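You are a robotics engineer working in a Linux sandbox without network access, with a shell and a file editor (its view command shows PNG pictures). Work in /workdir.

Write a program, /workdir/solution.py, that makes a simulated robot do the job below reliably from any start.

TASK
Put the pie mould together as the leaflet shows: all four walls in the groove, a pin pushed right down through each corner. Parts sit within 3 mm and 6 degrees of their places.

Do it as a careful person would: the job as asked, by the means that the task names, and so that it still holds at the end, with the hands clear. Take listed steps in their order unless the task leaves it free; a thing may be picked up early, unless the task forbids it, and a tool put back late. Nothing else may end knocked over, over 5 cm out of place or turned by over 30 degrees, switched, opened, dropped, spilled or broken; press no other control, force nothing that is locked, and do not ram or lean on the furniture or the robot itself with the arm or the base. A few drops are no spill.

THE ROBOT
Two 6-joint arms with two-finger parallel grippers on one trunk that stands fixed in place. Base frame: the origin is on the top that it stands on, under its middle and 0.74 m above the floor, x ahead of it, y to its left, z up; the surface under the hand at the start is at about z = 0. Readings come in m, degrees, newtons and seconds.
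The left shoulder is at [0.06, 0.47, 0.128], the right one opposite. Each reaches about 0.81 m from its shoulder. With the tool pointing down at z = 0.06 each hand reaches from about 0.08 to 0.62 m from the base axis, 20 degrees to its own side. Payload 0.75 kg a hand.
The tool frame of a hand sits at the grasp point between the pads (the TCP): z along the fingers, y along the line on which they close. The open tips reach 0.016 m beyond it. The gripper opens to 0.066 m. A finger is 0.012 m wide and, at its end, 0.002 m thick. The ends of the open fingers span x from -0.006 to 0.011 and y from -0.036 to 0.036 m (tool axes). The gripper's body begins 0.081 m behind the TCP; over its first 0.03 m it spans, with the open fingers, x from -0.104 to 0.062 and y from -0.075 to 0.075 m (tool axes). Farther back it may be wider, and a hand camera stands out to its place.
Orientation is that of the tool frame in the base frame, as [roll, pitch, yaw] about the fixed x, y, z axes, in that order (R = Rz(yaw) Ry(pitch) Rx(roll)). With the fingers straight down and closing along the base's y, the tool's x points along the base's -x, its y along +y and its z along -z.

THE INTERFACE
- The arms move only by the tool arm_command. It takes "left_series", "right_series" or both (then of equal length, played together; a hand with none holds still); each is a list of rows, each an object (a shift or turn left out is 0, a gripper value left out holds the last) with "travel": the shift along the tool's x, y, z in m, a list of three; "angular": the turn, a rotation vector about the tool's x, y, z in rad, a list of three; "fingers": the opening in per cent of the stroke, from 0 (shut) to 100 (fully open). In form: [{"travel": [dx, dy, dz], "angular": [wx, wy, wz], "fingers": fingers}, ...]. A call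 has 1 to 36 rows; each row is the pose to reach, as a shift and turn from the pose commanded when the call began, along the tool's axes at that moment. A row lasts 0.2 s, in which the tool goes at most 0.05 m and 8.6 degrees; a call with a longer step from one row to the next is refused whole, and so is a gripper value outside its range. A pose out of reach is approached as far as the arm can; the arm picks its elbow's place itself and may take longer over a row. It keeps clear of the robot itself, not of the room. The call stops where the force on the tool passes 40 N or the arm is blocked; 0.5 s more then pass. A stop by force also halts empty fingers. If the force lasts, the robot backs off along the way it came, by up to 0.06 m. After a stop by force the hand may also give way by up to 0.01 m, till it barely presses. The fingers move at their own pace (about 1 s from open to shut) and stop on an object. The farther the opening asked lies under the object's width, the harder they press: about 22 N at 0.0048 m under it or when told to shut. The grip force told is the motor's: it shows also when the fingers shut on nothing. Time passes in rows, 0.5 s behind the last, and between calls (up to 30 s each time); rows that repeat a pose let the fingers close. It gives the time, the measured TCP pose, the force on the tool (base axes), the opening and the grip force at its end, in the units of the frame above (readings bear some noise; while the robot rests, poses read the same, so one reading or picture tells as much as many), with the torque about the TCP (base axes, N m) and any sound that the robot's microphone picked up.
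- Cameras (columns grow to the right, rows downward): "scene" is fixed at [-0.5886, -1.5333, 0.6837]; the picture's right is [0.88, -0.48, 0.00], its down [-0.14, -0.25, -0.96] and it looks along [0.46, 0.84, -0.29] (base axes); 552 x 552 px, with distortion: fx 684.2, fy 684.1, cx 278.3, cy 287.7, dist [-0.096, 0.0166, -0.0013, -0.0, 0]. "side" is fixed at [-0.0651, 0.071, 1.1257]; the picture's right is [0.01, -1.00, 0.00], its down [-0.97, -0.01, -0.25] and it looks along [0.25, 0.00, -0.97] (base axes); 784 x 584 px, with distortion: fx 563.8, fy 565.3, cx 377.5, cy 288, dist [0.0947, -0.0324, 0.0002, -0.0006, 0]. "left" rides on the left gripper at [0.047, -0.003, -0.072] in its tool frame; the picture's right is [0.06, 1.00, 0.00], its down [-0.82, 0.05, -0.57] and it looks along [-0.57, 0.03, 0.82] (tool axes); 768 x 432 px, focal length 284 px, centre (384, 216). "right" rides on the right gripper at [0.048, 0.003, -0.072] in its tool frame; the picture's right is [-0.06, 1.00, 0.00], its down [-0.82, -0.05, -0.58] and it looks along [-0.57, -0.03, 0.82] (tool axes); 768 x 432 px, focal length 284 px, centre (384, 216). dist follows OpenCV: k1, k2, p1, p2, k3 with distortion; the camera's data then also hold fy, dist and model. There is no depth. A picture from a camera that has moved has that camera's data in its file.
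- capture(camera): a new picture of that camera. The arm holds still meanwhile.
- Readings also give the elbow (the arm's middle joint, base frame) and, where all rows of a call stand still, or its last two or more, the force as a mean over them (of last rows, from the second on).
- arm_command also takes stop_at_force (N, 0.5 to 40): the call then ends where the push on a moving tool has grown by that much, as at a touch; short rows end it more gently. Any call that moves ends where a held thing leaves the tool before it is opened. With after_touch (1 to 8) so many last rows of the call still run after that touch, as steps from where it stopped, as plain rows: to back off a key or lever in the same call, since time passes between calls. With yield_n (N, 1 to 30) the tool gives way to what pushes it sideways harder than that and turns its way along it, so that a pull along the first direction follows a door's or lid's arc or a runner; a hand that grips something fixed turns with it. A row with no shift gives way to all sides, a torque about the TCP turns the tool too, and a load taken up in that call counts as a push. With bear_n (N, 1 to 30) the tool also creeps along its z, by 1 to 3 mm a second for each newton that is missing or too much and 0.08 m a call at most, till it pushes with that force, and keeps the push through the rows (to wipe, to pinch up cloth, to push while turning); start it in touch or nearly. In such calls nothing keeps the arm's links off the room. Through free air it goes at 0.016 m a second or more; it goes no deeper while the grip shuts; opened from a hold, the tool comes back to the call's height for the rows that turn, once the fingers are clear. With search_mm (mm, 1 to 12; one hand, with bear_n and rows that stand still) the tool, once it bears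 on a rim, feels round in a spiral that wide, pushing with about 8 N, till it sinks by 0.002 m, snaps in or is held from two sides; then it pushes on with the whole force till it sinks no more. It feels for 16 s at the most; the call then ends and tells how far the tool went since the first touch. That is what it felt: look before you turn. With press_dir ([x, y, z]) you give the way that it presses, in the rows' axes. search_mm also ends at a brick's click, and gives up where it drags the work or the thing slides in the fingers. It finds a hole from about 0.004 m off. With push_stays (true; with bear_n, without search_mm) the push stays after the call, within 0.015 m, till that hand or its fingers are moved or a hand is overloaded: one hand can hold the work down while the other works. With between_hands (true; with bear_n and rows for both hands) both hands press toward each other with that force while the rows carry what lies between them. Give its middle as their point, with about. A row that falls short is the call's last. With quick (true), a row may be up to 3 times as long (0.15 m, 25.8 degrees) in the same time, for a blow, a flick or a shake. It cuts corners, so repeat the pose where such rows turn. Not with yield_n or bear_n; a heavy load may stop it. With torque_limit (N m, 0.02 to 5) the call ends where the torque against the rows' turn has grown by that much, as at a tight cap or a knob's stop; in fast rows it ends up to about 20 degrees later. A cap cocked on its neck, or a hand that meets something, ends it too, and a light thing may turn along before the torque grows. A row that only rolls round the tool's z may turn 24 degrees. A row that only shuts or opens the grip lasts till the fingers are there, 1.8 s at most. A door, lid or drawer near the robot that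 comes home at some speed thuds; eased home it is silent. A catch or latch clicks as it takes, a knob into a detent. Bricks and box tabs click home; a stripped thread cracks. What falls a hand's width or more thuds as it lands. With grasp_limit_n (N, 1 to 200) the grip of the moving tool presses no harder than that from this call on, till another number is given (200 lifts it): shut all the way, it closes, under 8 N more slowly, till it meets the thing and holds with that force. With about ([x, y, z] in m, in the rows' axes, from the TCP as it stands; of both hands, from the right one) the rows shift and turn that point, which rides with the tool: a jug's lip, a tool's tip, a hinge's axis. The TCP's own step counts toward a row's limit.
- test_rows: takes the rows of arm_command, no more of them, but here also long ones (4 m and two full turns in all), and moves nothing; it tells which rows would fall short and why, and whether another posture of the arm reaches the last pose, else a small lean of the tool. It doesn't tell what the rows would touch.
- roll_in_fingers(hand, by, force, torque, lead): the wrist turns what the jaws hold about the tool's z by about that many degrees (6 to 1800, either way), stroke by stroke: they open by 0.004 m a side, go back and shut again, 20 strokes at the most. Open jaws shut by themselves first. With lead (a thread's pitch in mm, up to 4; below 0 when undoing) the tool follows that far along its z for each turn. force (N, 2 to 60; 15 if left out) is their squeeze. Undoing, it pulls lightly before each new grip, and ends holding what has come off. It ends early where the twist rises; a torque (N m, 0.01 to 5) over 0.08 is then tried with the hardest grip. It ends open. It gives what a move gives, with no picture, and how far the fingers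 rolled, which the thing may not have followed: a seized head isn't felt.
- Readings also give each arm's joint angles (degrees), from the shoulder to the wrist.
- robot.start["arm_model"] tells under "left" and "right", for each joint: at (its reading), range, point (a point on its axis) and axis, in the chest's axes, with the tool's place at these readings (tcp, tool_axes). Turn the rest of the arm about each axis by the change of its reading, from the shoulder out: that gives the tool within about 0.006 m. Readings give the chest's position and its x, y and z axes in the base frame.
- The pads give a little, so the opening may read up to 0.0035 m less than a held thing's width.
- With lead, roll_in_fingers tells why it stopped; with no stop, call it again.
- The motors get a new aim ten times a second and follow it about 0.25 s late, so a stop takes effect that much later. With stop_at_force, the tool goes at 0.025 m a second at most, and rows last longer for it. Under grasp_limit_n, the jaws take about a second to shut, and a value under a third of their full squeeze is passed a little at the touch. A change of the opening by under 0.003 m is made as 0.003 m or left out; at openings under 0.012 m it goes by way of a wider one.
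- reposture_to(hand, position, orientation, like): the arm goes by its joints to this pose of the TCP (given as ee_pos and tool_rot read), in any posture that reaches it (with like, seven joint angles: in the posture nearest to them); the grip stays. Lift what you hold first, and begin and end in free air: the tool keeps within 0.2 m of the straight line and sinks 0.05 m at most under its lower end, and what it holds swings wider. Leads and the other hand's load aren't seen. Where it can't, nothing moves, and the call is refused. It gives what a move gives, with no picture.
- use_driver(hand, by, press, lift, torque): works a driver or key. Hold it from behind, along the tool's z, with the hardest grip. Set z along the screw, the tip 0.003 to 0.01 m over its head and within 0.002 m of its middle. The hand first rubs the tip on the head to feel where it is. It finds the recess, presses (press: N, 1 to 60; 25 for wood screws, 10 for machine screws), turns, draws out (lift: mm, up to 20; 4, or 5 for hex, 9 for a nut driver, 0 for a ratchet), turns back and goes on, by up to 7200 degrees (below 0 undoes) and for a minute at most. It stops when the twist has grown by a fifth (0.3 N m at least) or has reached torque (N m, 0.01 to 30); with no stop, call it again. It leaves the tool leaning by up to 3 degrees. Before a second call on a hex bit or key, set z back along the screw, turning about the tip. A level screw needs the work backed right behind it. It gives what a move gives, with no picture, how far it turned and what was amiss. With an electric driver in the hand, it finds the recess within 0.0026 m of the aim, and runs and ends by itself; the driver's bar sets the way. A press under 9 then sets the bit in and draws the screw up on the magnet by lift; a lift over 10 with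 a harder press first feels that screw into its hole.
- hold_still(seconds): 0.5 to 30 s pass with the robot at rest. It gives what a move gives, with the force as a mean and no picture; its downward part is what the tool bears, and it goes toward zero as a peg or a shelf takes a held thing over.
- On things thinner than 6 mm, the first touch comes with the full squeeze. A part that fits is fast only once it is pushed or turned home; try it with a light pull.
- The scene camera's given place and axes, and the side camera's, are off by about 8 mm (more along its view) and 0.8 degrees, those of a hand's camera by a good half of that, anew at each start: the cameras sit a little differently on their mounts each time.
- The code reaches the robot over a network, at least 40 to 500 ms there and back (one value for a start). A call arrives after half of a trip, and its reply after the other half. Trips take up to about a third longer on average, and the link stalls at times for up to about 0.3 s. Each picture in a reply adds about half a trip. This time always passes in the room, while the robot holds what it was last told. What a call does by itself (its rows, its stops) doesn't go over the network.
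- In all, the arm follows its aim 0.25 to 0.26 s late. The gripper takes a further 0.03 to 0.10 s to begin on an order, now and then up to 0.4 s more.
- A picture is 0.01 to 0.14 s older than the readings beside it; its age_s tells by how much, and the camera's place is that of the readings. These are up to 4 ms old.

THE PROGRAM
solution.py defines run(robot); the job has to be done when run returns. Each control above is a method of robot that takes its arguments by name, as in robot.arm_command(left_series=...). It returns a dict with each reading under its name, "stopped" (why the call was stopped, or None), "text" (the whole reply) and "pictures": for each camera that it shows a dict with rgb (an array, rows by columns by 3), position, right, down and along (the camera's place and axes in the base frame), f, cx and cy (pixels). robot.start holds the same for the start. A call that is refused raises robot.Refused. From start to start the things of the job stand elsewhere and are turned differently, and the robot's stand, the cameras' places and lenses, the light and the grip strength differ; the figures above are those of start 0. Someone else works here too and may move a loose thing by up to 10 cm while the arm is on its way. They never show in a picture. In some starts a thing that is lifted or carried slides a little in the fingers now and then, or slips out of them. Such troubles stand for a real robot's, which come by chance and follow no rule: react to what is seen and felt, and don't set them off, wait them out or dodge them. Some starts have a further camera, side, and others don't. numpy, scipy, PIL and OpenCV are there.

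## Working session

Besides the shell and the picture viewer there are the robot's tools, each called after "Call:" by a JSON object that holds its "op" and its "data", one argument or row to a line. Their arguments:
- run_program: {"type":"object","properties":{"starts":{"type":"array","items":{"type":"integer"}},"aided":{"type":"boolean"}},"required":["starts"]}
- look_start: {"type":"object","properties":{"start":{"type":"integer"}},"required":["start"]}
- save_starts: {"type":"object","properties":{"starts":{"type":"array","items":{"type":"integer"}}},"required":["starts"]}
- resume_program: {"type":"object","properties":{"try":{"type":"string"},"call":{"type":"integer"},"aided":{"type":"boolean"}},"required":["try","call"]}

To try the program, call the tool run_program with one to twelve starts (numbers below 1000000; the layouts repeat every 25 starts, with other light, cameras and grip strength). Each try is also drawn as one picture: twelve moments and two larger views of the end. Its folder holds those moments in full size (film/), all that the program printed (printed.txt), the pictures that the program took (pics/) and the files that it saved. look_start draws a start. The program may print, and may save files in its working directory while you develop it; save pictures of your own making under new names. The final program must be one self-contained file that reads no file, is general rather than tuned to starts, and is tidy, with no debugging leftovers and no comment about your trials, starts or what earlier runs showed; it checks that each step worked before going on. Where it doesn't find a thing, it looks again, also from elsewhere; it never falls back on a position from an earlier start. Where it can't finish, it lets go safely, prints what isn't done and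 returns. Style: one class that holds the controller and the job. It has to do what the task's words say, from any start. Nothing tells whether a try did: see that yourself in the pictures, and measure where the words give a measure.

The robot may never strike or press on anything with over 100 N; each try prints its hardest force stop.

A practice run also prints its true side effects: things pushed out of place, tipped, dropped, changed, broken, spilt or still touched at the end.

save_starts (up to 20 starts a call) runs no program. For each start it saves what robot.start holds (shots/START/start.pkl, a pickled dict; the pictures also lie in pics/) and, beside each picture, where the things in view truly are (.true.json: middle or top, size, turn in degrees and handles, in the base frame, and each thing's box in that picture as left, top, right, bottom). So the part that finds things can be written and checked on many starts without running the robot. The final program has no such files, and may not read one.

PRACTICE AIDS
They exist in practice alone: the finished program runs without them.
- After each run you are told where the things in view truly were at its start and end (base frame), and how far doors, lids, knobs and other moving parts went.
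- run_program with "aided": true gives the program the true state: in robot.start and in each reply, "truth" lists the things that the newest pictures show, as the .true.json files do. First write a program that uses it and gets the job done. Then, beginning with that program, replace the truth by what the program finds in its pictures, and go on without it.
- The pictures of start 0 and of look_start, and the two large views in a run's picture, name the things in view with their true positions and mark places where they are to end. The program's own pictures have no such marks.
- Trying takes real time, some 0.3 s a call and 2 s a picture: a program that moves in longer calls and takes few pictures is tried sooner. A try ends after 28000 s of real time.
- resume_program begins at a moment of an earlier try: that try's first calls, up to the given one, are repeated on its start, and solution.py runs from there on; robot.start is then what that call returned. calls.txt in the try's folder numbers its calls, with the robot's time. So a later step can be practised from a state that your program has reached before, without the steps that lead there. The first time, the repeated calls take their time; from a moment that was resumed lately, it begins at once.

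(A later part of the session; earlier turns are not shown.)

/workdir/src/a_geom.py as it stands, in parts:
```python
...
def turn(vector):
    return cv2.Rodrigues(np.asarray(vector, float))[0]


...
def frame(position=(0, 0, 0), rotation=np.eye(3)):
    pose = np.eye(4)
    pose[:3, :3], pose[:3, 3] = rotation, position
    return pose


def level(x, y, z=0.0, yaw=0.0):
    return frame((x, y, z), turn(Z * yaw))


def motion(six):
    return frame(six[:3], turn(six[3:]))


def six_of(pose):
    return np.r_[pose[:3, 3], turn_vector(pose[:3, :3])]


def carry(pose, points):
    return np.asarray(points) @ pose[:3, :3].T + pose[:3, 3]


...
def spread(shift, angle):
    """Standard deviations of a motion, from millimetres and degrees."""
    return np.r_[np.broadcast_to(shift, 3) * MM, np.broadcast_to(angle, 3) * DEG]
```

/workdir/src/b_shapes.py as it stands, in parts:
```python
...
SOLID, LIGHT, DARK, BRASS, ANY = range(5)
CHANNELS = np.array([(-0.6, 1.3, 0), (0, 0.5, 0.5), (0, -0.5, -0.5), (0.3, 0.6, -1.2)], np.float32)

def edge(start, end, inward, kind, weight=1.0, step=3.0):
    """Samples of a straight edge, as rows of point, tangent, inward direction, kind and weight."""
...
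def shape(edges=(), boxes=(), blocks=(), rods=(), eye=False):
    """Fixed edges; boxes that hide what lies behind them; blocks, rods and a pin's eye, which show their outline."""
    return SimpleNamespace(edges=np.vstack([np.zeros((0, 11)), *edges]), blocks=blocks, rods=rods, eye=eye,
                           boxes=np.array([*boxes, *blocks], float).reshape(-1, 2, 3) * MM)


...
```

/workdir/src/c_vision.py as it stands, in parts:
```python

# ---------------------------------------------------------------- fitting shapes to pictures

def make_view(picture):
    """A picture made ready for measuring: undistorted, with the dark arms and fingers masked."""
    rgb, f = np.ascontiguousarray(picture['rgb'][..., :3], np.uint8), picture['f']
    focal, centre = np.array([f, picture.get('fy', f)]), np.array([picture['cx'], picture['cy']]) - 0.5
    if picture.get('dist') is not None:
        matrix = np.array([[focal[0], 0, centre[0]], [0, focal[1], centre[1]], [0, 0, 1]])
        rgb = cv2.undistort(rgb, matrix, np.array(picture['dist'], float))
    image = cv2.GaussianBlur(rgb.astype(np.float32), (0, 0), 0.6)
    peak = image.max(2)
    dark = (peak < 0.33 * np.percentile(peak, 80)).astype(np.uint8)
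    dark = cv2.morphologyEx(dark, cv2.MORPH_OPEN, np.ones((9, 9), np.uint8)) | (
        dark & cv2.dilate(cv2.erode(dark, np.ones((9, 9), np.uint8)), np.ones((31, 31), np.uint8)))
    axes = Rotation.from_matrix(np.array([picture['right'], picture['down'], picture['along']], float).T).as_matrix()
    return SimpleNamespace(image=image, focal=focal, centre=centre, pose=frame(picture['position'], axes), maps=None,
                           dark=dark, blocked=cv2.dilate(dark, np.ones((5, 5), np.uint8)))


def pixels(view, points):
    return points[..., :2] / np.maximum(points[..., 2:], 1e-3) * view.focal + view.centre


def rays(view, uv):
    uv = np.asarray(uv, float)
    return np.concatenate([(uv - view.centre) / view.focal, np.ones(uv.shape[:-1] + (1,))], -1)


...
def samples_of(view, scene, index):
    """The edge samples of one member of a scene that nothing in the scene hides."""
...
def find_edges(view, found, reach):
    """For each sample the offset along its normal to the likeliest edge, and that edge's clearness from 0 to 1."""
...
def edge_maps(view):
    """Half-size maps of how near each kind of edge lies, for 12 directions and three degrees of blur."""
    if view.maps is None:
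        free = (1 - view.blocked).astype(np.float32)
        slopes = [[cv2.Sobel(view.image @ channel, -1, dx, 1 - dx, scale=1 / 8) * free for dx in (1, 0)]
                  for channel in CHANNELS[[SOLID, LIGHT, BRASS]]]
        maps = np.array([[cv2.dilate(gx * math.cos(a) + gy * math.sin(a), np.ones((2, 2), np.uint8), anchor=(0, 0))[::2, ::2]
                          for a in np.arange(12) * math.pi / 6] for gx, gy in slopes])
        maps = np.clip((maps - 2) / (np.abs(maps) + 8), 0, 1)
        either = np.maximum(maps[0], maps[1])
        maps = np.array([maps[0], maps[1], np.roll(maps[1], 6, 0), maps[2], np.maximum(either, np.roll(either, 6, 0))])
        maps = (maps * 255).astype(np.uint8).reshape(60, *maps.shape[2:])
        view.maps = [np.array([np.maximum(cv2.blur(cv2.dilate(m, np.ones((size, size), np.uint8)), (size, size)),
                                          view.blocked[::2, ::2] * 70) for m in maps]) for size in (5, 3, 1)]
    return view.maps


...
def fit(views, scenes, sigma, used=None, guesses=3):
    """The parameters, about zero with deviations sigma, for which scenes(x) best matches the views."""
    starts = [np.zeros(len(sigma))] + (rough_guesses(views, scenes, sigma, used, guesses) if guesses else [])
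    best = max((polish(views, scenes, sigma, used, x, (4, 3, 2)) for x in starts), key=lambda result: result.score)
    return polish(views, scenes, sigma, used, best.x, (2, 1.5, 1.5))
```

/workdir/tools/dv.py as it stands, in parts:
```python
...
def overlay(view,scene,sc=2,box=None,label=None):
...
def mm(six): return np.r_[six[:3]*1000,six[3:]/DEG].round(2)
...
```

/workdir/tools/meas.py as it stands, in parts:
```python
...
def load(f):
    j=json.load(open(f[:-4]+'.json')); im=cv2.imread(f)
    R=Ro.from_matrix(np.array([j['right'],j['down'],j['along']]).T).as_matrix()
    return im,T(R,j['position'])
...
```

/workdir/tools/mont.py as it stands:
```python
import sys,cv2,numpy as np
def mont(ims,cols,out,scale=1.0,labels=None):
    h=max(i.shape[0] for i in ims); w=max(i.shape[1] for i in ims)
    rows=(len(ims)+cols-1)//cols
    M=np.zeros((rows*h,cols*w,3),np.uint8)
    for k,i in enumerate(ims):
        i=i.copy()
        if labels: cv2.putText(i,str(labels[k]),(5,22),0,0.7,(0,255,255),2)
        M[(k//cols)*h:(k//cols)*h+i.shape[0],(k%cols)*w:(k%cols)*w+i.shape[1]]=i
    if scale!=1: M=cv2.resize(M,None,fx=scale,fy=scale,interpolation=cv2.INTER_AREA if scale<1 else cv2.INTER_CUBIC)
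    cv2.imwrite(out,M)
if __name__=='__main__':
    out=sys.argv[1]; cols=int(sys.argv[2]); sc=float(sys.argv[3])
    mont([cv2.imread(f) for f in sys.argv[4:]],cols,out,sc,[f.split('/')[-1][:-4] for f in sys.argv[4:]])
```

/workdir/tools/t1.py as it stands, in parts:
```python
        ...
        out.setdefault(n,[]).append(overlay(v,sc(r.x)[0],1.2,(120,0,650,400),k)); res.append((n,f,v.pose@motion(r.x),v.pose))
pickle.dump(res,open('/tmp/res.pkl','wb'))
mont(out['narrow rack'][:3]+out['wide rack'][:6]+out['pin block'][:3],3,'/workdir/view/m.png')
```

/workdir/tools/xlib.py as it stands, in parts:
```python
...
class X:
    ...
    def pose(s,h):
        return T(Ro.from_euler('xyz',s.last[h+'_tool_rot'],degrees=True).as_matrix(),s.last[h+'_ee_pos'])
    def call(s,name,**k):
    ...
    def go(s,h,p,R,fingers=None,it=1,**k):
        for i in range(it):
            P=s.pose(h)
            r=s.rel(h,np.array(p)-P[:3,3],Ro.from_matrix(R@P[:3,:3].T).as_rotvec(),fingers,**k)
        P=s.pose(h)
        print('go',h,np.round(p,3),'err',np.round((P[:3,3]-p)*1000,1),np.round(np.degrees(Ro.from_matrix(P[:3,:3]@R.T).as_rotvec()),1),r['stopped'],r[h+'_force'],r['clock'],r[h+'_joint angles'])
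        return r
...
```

View /workdir/view/m.png

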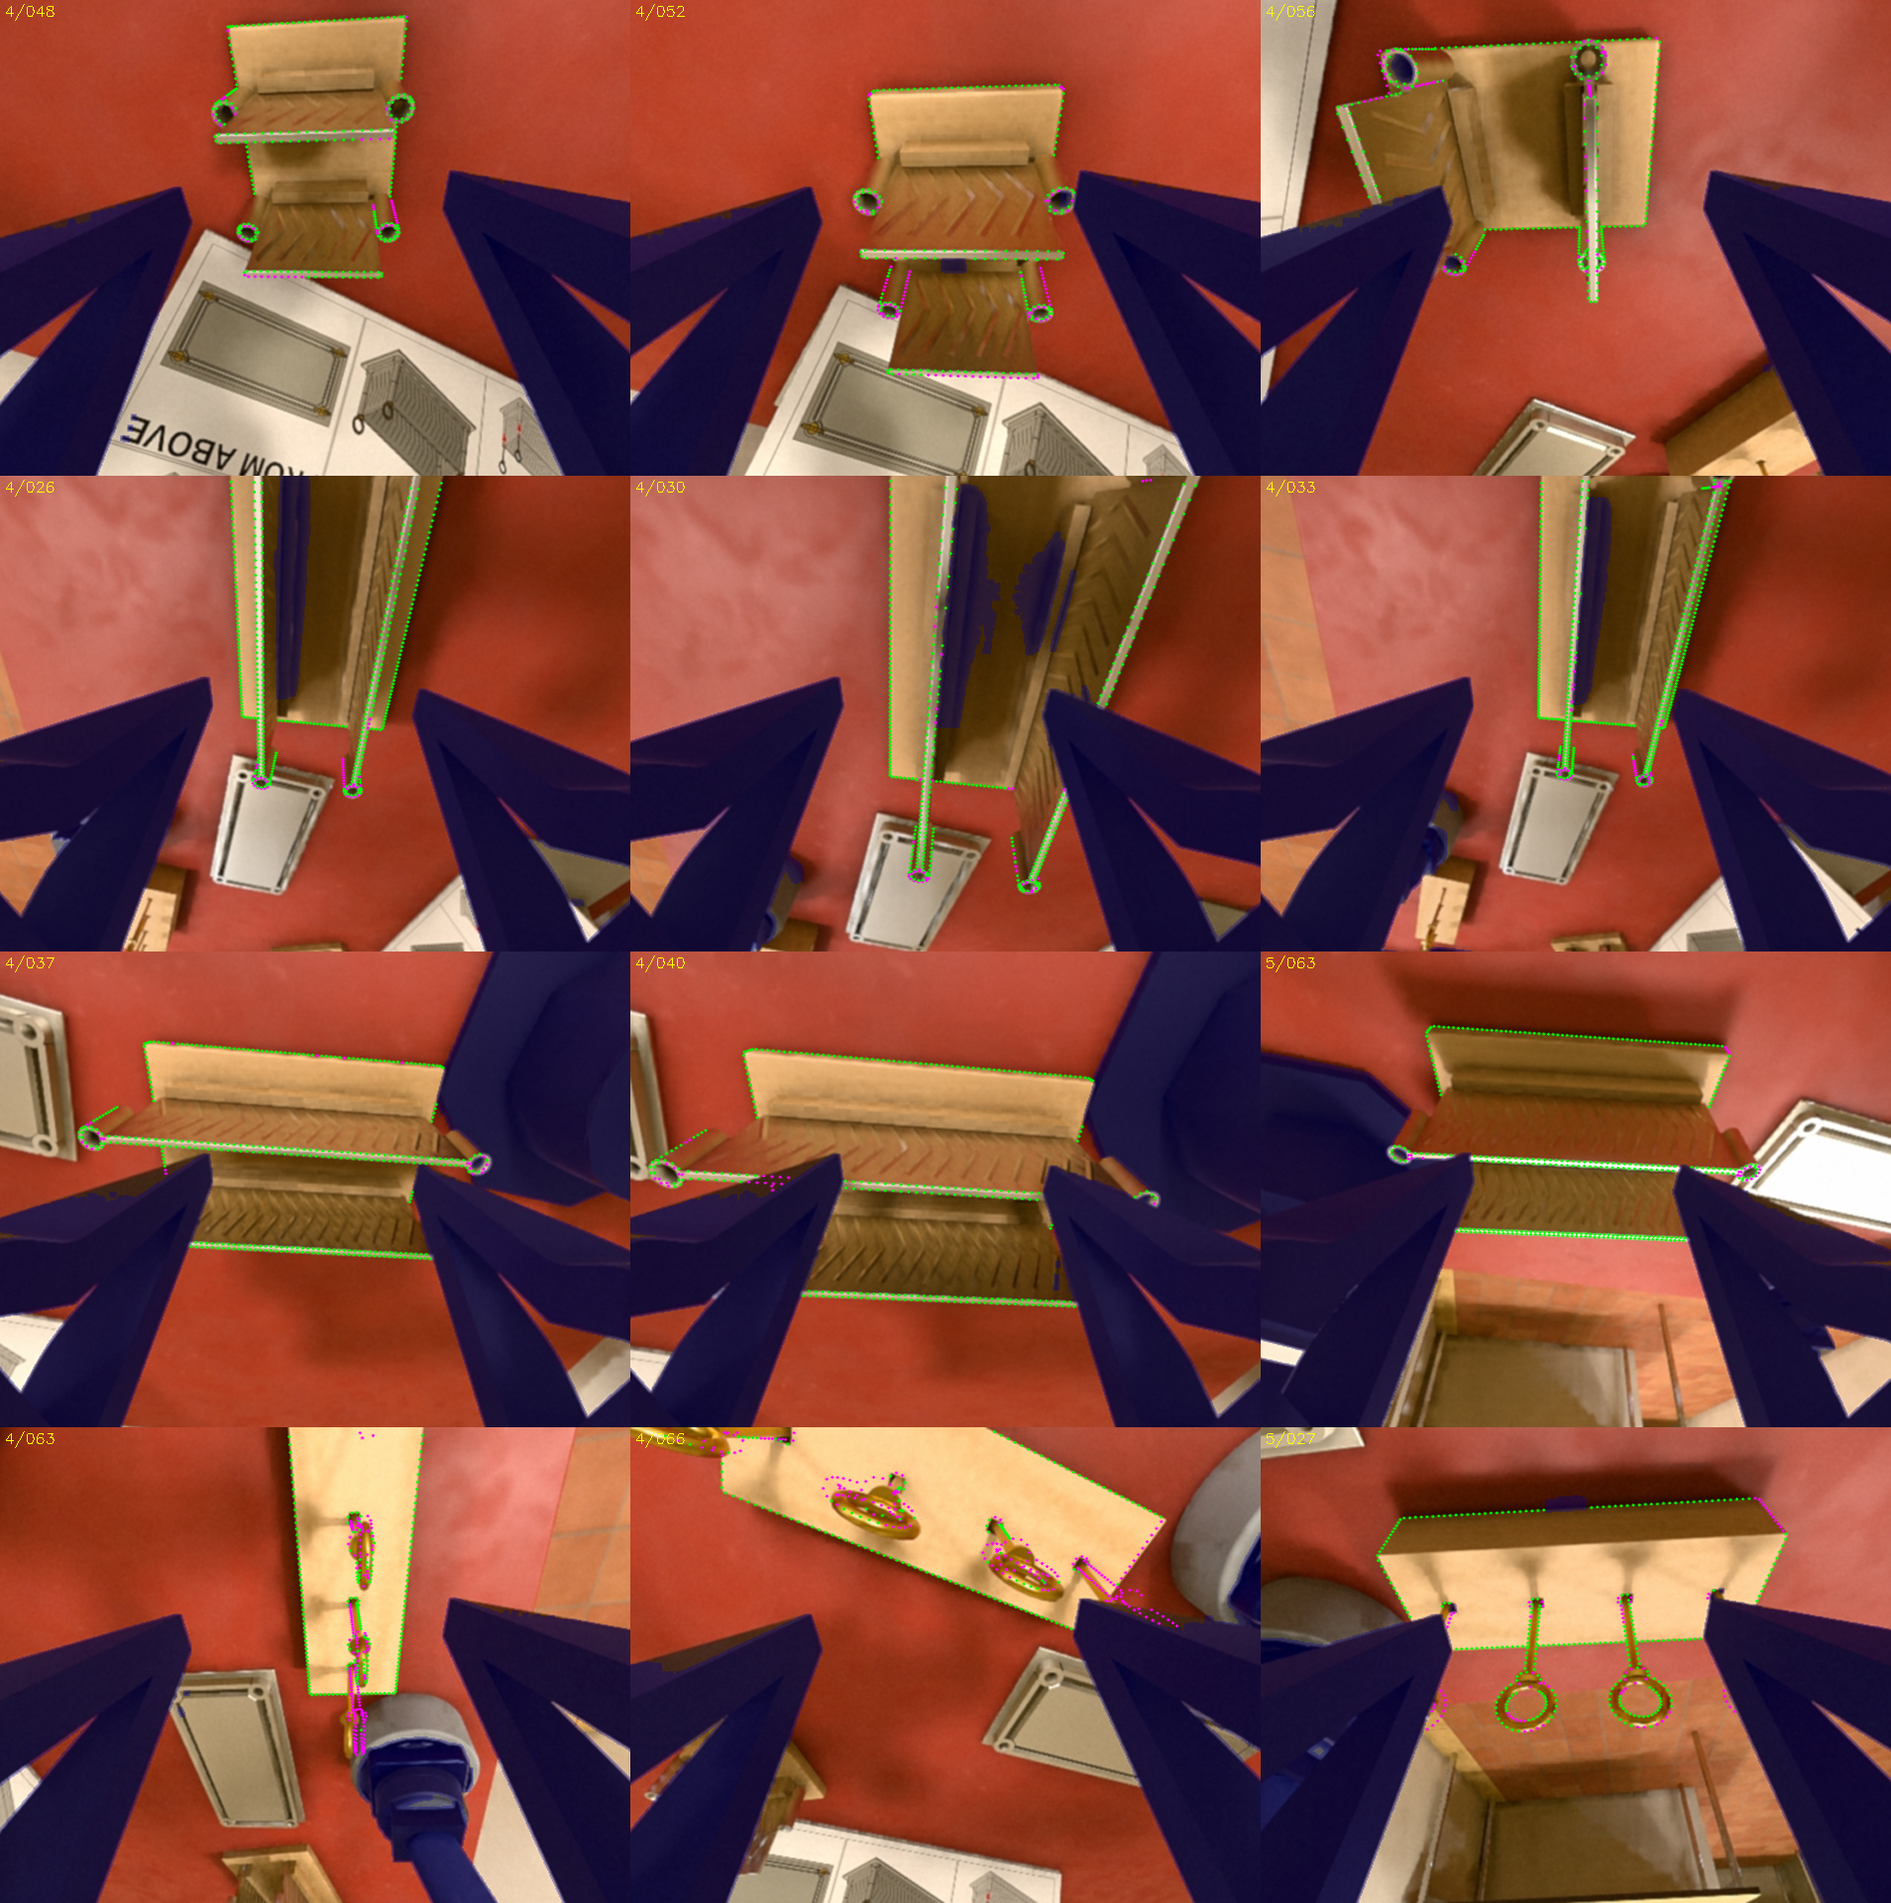

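```bash
cd /workdir/tools; cat > t2.py <<'E'
from dv import *
from scipy.optimize import least_squares
res=pickle.load(open('/tmp/res.pkl','rb'))
J=[0,1,3,4,5,6]
def fk(m,q,full=False):
    M=np.eye(4); ax=[]
    for j,a in zip(J,q):
        p=np.array(m['point'][j])+(0,0,.128); w=np.array(m['axis'][j]); w=w/norm(w); R=turn(w*(a-m['at'][j]*DEG))
        ax.append((carry(M,p),M[:3,:3]@w)); M=M@frame(p-R@p,R)
    M=M@frame(np.array(m['tcp'])+(0,0,.128),Rotation.from_matrix(np.array(m['tool_axes']).T).as_matrix())
    return (M,ax) if full else M
def rpose(r,h): return frame(r[h+'_ee_pos'],Rotation.from_euler('xyz',r[h+'_tool_rot'],degrees=True).as_matrix())
data={'left':[],'right':[]}
for run in (4,5):
    st,log=pickle.load(open(f'/workdir/runs/00{run}_start0/log.pkl','rb'))
    last=st;prev=st
    for name,k,r in log:
        if name=='capture':
            h=k['camera']; p=np.array(r['pictures'][h]['position'])
            for n,f,Ct,C in res:
                if f'00{run}_' in f and norm(C[:3,3]-p)<1e-6 and not any(d[0]==f for d in data[h]):
                    q=np.array(last[h+'_joint angles'])[J]*DEG
                    data[h].append((f,q,rpose(last,h),C,Ct,q-np.array(prev[h+'_joint angles'])[J]*DEG,n))
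        else: prev=last; last=r
for h in data:
    m=st['arm_model'][h]
    print(h,np.abs([mm(six_of(inv(fk(m,d[1]))@d[2])) for d in data[h]]).max(0), 'cam in tool',np.mean([six_of(inv(d[2])@d[3]) for d in data[h]],0)*1000,np.std([mm(six_of(inv(d[2])@d[3])) for d in data[h]],0))
    def grav(q):
        M,ax=fk(m,q,True); ms=[(ax[2][0],.6),((ax[2][0]+ax[4][0])/2,.7),(carry(M,(-.01,0,-.11)),.9)]
        return np.array([sum(np.cross(c-p,-Z*w*9.8)@a for i,(c,w) in enumerate(ms) if i>=(0,0,1,2,2,2)[j]) for j,(p,a) in enumerate(ax)])
    names=sorted(set(d[6] for d in data[h]))
    for mode in (0,1,2):
      def f(x,pr=True):
        r=[]
        for fn,q,P,C,Ct,dq,n in data[h]:
            e=x[:6]+(mode>0)*x[12:18]*grav(q)+(mode>1)*x[18:24]*np.tanh(dq/.005)
            i=24+3*names.index(n); c=Ct[:3,3]*(1,1,0); O=frame(c)@level(x[i],x[i+1],0,x[i+2])@frame(-c)
            pred=fk(m,q+e)@inv(fk(m,q))@C@motion(x[6:12])
            r.append(six_of(inv(pred@frame((0,0,.13)))@O@Ct@frame((0,0,.13)))/spread(1,.3))
        return np.r_[np.ravel(r),x/np.r_[np.full(6,3*DEG),spread((5,5,12),.6),np.full(6,1*DEG),np.full(6,.5*DEG),np.tile((.0005,.0005,.4*DEG),len(names))]] if pr else np.array(r)
      r=least_squares(f,np.zeros(24+3*len(names)),loss='soft_l1')
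      print(mode,'off',r.x[:6]/DEG,'mount',mm(r.x[6:12]),'sag',r.x[12:18]/DEG,'lash',r.x[18:24]/DEG,'\n   rms',np.sqrt((f(r.x,False)**2).mean(0))*[1,1,1,.3,.3,.3])
    print(np.c_[f(r.x,False)*[1,1,1,.3,.3,.3]][:12], grav(data[h][0][1]))
E
python3 t2.py
```

```text
left [0.47 0.49 0.36 0.09 0.07 0.11] cam in tool [  47.26   -2.51  -73.11 -489.26 -461.69 1458.89] [0.37 0.35 0.16 0.09 0.11 0.06]
0 off [-1.18 -0.37  0.42  1.98  1.34 -0.43] mount [  0.8   -3.16 -11.6    0.19  -0.11  -0.06] sag [-0. -0. -0.  0. -0. -0.] lash [-0.  0. -0. -0. -0.  0.] 
   rms [1.05 0.55 0.91 0.48 0.48 0.36]
1 off [-1.16 -0.48 -0.09  1.91  1.4  -0.31] mount [  0.82  -3.27 -11.31   0.09  -0.14  -0.09] sag [ 0.    0.01  0.14 -0.02  0.52  0.  ] lash [-0. -0.  0. -0. -0. -0.] 
   rms [1.08 0.52 0.9  0.42 0.48 0.35]
2 off [-1.14 -0.46 -0.11  1.95  1.34 -0.33] mount [  0.85  -3.13 -11.52   0.1   -0.12  -0.08] sag [ 0.    0.01  0.17 -0.21  0.44  0.  ] lash [-0.04  0.02 -0.03 -0.11 -0.02 -0.02] 
   rms [1.06 0.45 0.88 0.42 0.48 0.34]
[[ 0.42 -0.07 -0.94 -0.71 -0.33 -0.15]
 [-0.34 -0.06 -0.25 -1.04 -0.02 -0.08]
 [-0.48  0.44  0.12  0.44  0.15  0.07]
 [ 0.06 -0.84  0.55  0.13  0.16  0.09]
 [-0.44 -0.47 -0.29 -0.12  0.52  0.25]
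 [-0.21 -0.1  -0.61  0.09 -0.08 -0.09]
 [ 0.72  0.08  0.06 -0.06 -0.01 -0.04]
 [-0.24  0.31  0.79  0.08 -0.15 -0.15]
 [-0.12  0.4  -0.35 -0.14 -0.1  -0.09]
 [ 0.59  0.33  0.43  0.49 -0.08  0.04]
 [ 0.49  0.32  0.58  0.49 -0.01  0.05]
 [ 0.1  -0.15 -0.02 -0.09  0.15  0.2 ]] [0.   7.44 3.67 0.08 0.03 0.  ]
right [0.46 0.43 0.43 0.12 0.08 0.09] cam in tool [  47.59    2.59  -71.92 -470.43 -497.47 1574.47] [0.24 0.27 0.31 0.09 0.12 0.05]
0 off [ 1.13  0.79 -0.01 -3.73 -0.83  1.51] mount [ 0.69  1.33 11.81  0.33 -0.42 -0.19] sag [ 0. -0.  0.  0. -0. -0.] lash [ 0. -0. -0. -0.  0.  0.] 
   rms [0.62 1.26 1.62 0.8  0.48 0.29]
1 off [ 1.15  0.44  0.89 -3.74 -0.95  1.5 ] mount [ 0.45  1.03 11.51  0.48 -0.36 -0.16] sag [ 0.    0.04 -0.22 -0.76  0.21 -0.  ] lash [ 0.  0.  0.  0. -0.  0.] 
   rms [0.62 1.22 1.71 0.75 0.43 0.31]
2 off [ 1.15  0.4   0.77 -3.76 -0.95  1.52] mount [ 0.43  1.1  11.59  0.49 -0.34 -0.14] sag [ 0.    0.05 -0.19 -0.84  0.11 -0.  ] lash [ 0.01 -0.05  0.03 -0.01  0.04  0.05] 
   rms [0.61 1.22 1.65 0.76 0.42 0.29]
[[ 0.83  0.49 -0.64 -0.39 -0.28 -0.04]
 [ 0.56  1.18 -1.35 -0.35 -0.38 -0.01]
 [-0.12  0.87  0.17  0.07  0.02  0.22]
 [-1.19 -2.29  3.98  0.19  1.36  0.76]
 [ 0.02  0.15  5.26  3.15  0.63  0.2 ]
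 [ 0.34  0.31 -1.07 -0.16 -0.15 -0.12]
 [-1.13 -0.67 -1.58 -0.05  0.11 -0.18]
 [ 0.41  0.06 -0.12 -0.17  0.25  0.11]
 [ 0.45  0.57 -0.38 -0.21  0.05 -0.01]
 [-0.48  2.5  -0.48  0.07  0.03 -0.02]
 [-0.1   1.42 -0.55 -0.16 -0.12  0.1 ]
 [ 1.69 -2.3   0.18 -1.15 -0.43 -0.07]] [ 0.    3.35  3.6   0.02  0.08 -0.  ]
```

```bash
cd /workdir/tools; sed -i 's/(0, -0.5, -0.5), (0.3/(-0.33, -0.33, -0.33), (0.3/' ../src/c_vision.py
python3 - <<'E'
import re
s=open('/workdir/src/c_vision.py').read()
s=s.replace("for channel in CHANNELS[[SOLID, LIGHT, BRASS]]]","for channel in CHANNELS]")
s=s.replace("""        either = np.maximum(maps[0], maps[1])
        maps = np.array([maps[0], maps[1], np.roll(maps[1], 6, 0), maps[2], np.maximum(either, np.roll(either, 6, 0))])
""","""        either = maps[:BRASS].max(0)
        maps = np.array([*maps, np.maximum(either, np.roll(either, 6, 0))])
""")
open('/workdir/src/c_vision.py','w').write(s)
E
cat > t3.py <<'E'
from dv import *
import dv
from scipy.optimize import least_squares
def rpose(r,h): return frame(r[h+'_ee_pos'],Rotation.from_euler('xyz',r[h+'_tool_rot'],degrees=True).as_matrix())
V=[]
for i in range(40):
    s=pickle.load(open(f'/workdir/shots/{i}/start.pkl','rb'))
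    for h in ('left','right'):
        v=make_view(s['pictures'][h]); v.blocked[:]=0; V.append((i,h,v,inv(rpose(s,h))@v.pose,s[h+'_width']))
for h in ('left','right'):
    a=np.array([six_of(d[3]) for d in V if d[1]==h]); print(h,a.mean(0)*1000,a.std(0)*1000)
i,h,v,C,w=V[0]; C=C@motion(np.array([.8,-3.2,-11.6,0,0,0])*MM)
def onplane(uv,y):
    d=C[:3,:3]@rays(v,uv); return (C[:3,3]+d*(y*MM-C[1,3])/d[1])*1000
print(onplane((296,170),-33),onplane((473,181),33),onplane((298,193),-33),onplane((468,203),33),onplane((240,345),-33),onplane((513,345),33),onplane((184,218),-48),onplane((580,233),48))
P=np.r_[onplane((473,181),33),onplane((468,203),33),onplane((513,345),33),onplane((580,233),48)]
def mk(P,w=66.1):
    A,B,D,E=P.reshape(4,3)+(0,(w-66.1)/2,0); L=[]
    for s in (1,-1):
        m=np.array([1,s,1]); mid=(A+B+D+E)/4*m
        for a,b,n in ((A,B,8),(B,D,20),(A,E,20)):
            a,b=a*m,b*m; L.append(edge(a+(b-a)*.08,b-(b-a)*.08,mid-(a+b)/2,DARK,1.5,norm(b-a)*.84/n))
    return shape(L)
X0=[np.zeros(6)]*len(V)
for it in range(3):
    obs=[]
    SHAPES['f']=mk(P)
    for k,(i,h,v,C,w) in enumerate(V):
        sc=lambda x:[[('f',inv(C@motion(x)))]]
        r=fit([v],sc,spread((4,4,9),.5)); v.maps=None; X0[k]=r.x
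        s=samples_of(v,sc(r.x)[0],0); o,c=find_edges(v,s,2); obs.append((s.uv+o[:,None]*s.normal,s.normal,c,r.match[0,0]))
    good=[k for k in range(len(V)) if obs[k][3]>.45]
    P0=P.copy()
    def f(x):
        pts=mk(x[:12]).edges[:,:3]; r=[]
        for n,k in enumerate(good):
            e=x[12+6*n:18+6*n]*MM; r.append(np.r_[((pixels(V[k][2],carry(inv(V[k][3]@motion(e)),pts))-obs[k][0])*obs[k][1]).sum(1)*obs[k][2]*2,e/spread((4,4,9),.5)])
        return np.r_[np.ravel(r),(x[:12]-P0)/3]
    S=np.zeros((102*len(good)+12,12+6*len(good)),bool); S[:,:12]=1
    for n in range(len(good)): S[102*n:102*n+102,12+6*n:18+6*n]=1
    r=least_squares(f,np.r_[P,np.ravel([X0[k] for k in good])*1000],jac_sparsity=S,loss='soft_l1',max_nfev=25,x_scale='jac'); P=r.x[:12]
    E=r.x[12:].reshape(-1,6)*MM
    print(len(good),P.reshape(4,3),np.median(abs(r.fun)),mm(E.mean(0)),mm(E.std(0)),mm(E[0]),mm(E[1]),np.sort([o[3] for o in obs])[[0,2,5,10,40]])
pickle.dump(P,open('/tmp/P.pkl','wb'))
SHAPES['f']=mk(P)
mont([overlay(V[k][2],[('f',inv(V[k][3]@motion(X0[k])))],1.5,(150,110,620,400)) for k in (0,1,2,7)],2,'/workdir/view/m.png')
E
python3 t3.py
```

```text
left [  47.48   -2.78  -72.88 -490.12 -461.28 1459.61] [0.51 0.49 0.57 1.26 1.16 1.08]
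right [  47.37    2.87  -71.75 -469.06 -497.79 1574.38] [0.86 0.28 1.11 1.25 1.23 1.13]
[  5.85 -33.    19.28] [ 9.63 33.   10.66] [ -3.71 -33.    18.06] [ 0.8  33.    9.73] [-10.95 -33.   -42.16] [ -6.91  33.   -42.2 ] [ 13.48 -48.   -24.6 ] [ 16.13  48.   -26.51]
55 [[  9.79  30.21  12.36]
 [  5.45  28.26   7.24]
 [ -8.48  31.36 -42.13]
 [ 17.45  45.94 -25.34]] 0.07888853081692725 [ 0.01  0.24  0.32 -0.02 -0.08 -0.07] [2.34 2.53 4.56 0.28 0.38 0.31] [  0.32   0.43 -10.73   0.34   0.22  -0.21] [ 0.1   4.69  2.03  0.07 -0.15 -0.33] [0.22 0.31 0.34 0.39 0.49]
76 [[ 11.14  29.34  10.54]
 [  7.82  27.1    5.51]
 [ -9.16  31.75 -41.98]
 [ 18.48  44.39 -25.15]] 0.0744988241596686 [ 0.11  0.13  0.69 -0.01 -0.02 -0.04] [2.35 2.37 5.11 0.26 0.29 0.28] [-0.04 -3.32 -8.13  0.11  0.05  0.08] [ 0.02  1.57  8.94  0.11 -0.36 -0.13] [0.36 0.43 0.46 0.51 0.65]
78 [[ 12.01  28.72   8.93]
 [  8.74  26.65   4.31]
 [ -8.18  31.32 -42.46]
 [ 19.04  42.95 -25.06]] 0.07088526358248967 [ 0.2   0.07  0.71 -0.01 -0.02 -0.05] [2.32 2.33 4.94 0.26 0.3  0.29] [-0.04 -3.34 -8.28  0.11  0.08  0.09] [-0.04  1.39  8.63  0.08 -0.35 -0.14] [0.36 0.46 0.47 0.53 0.66]
```

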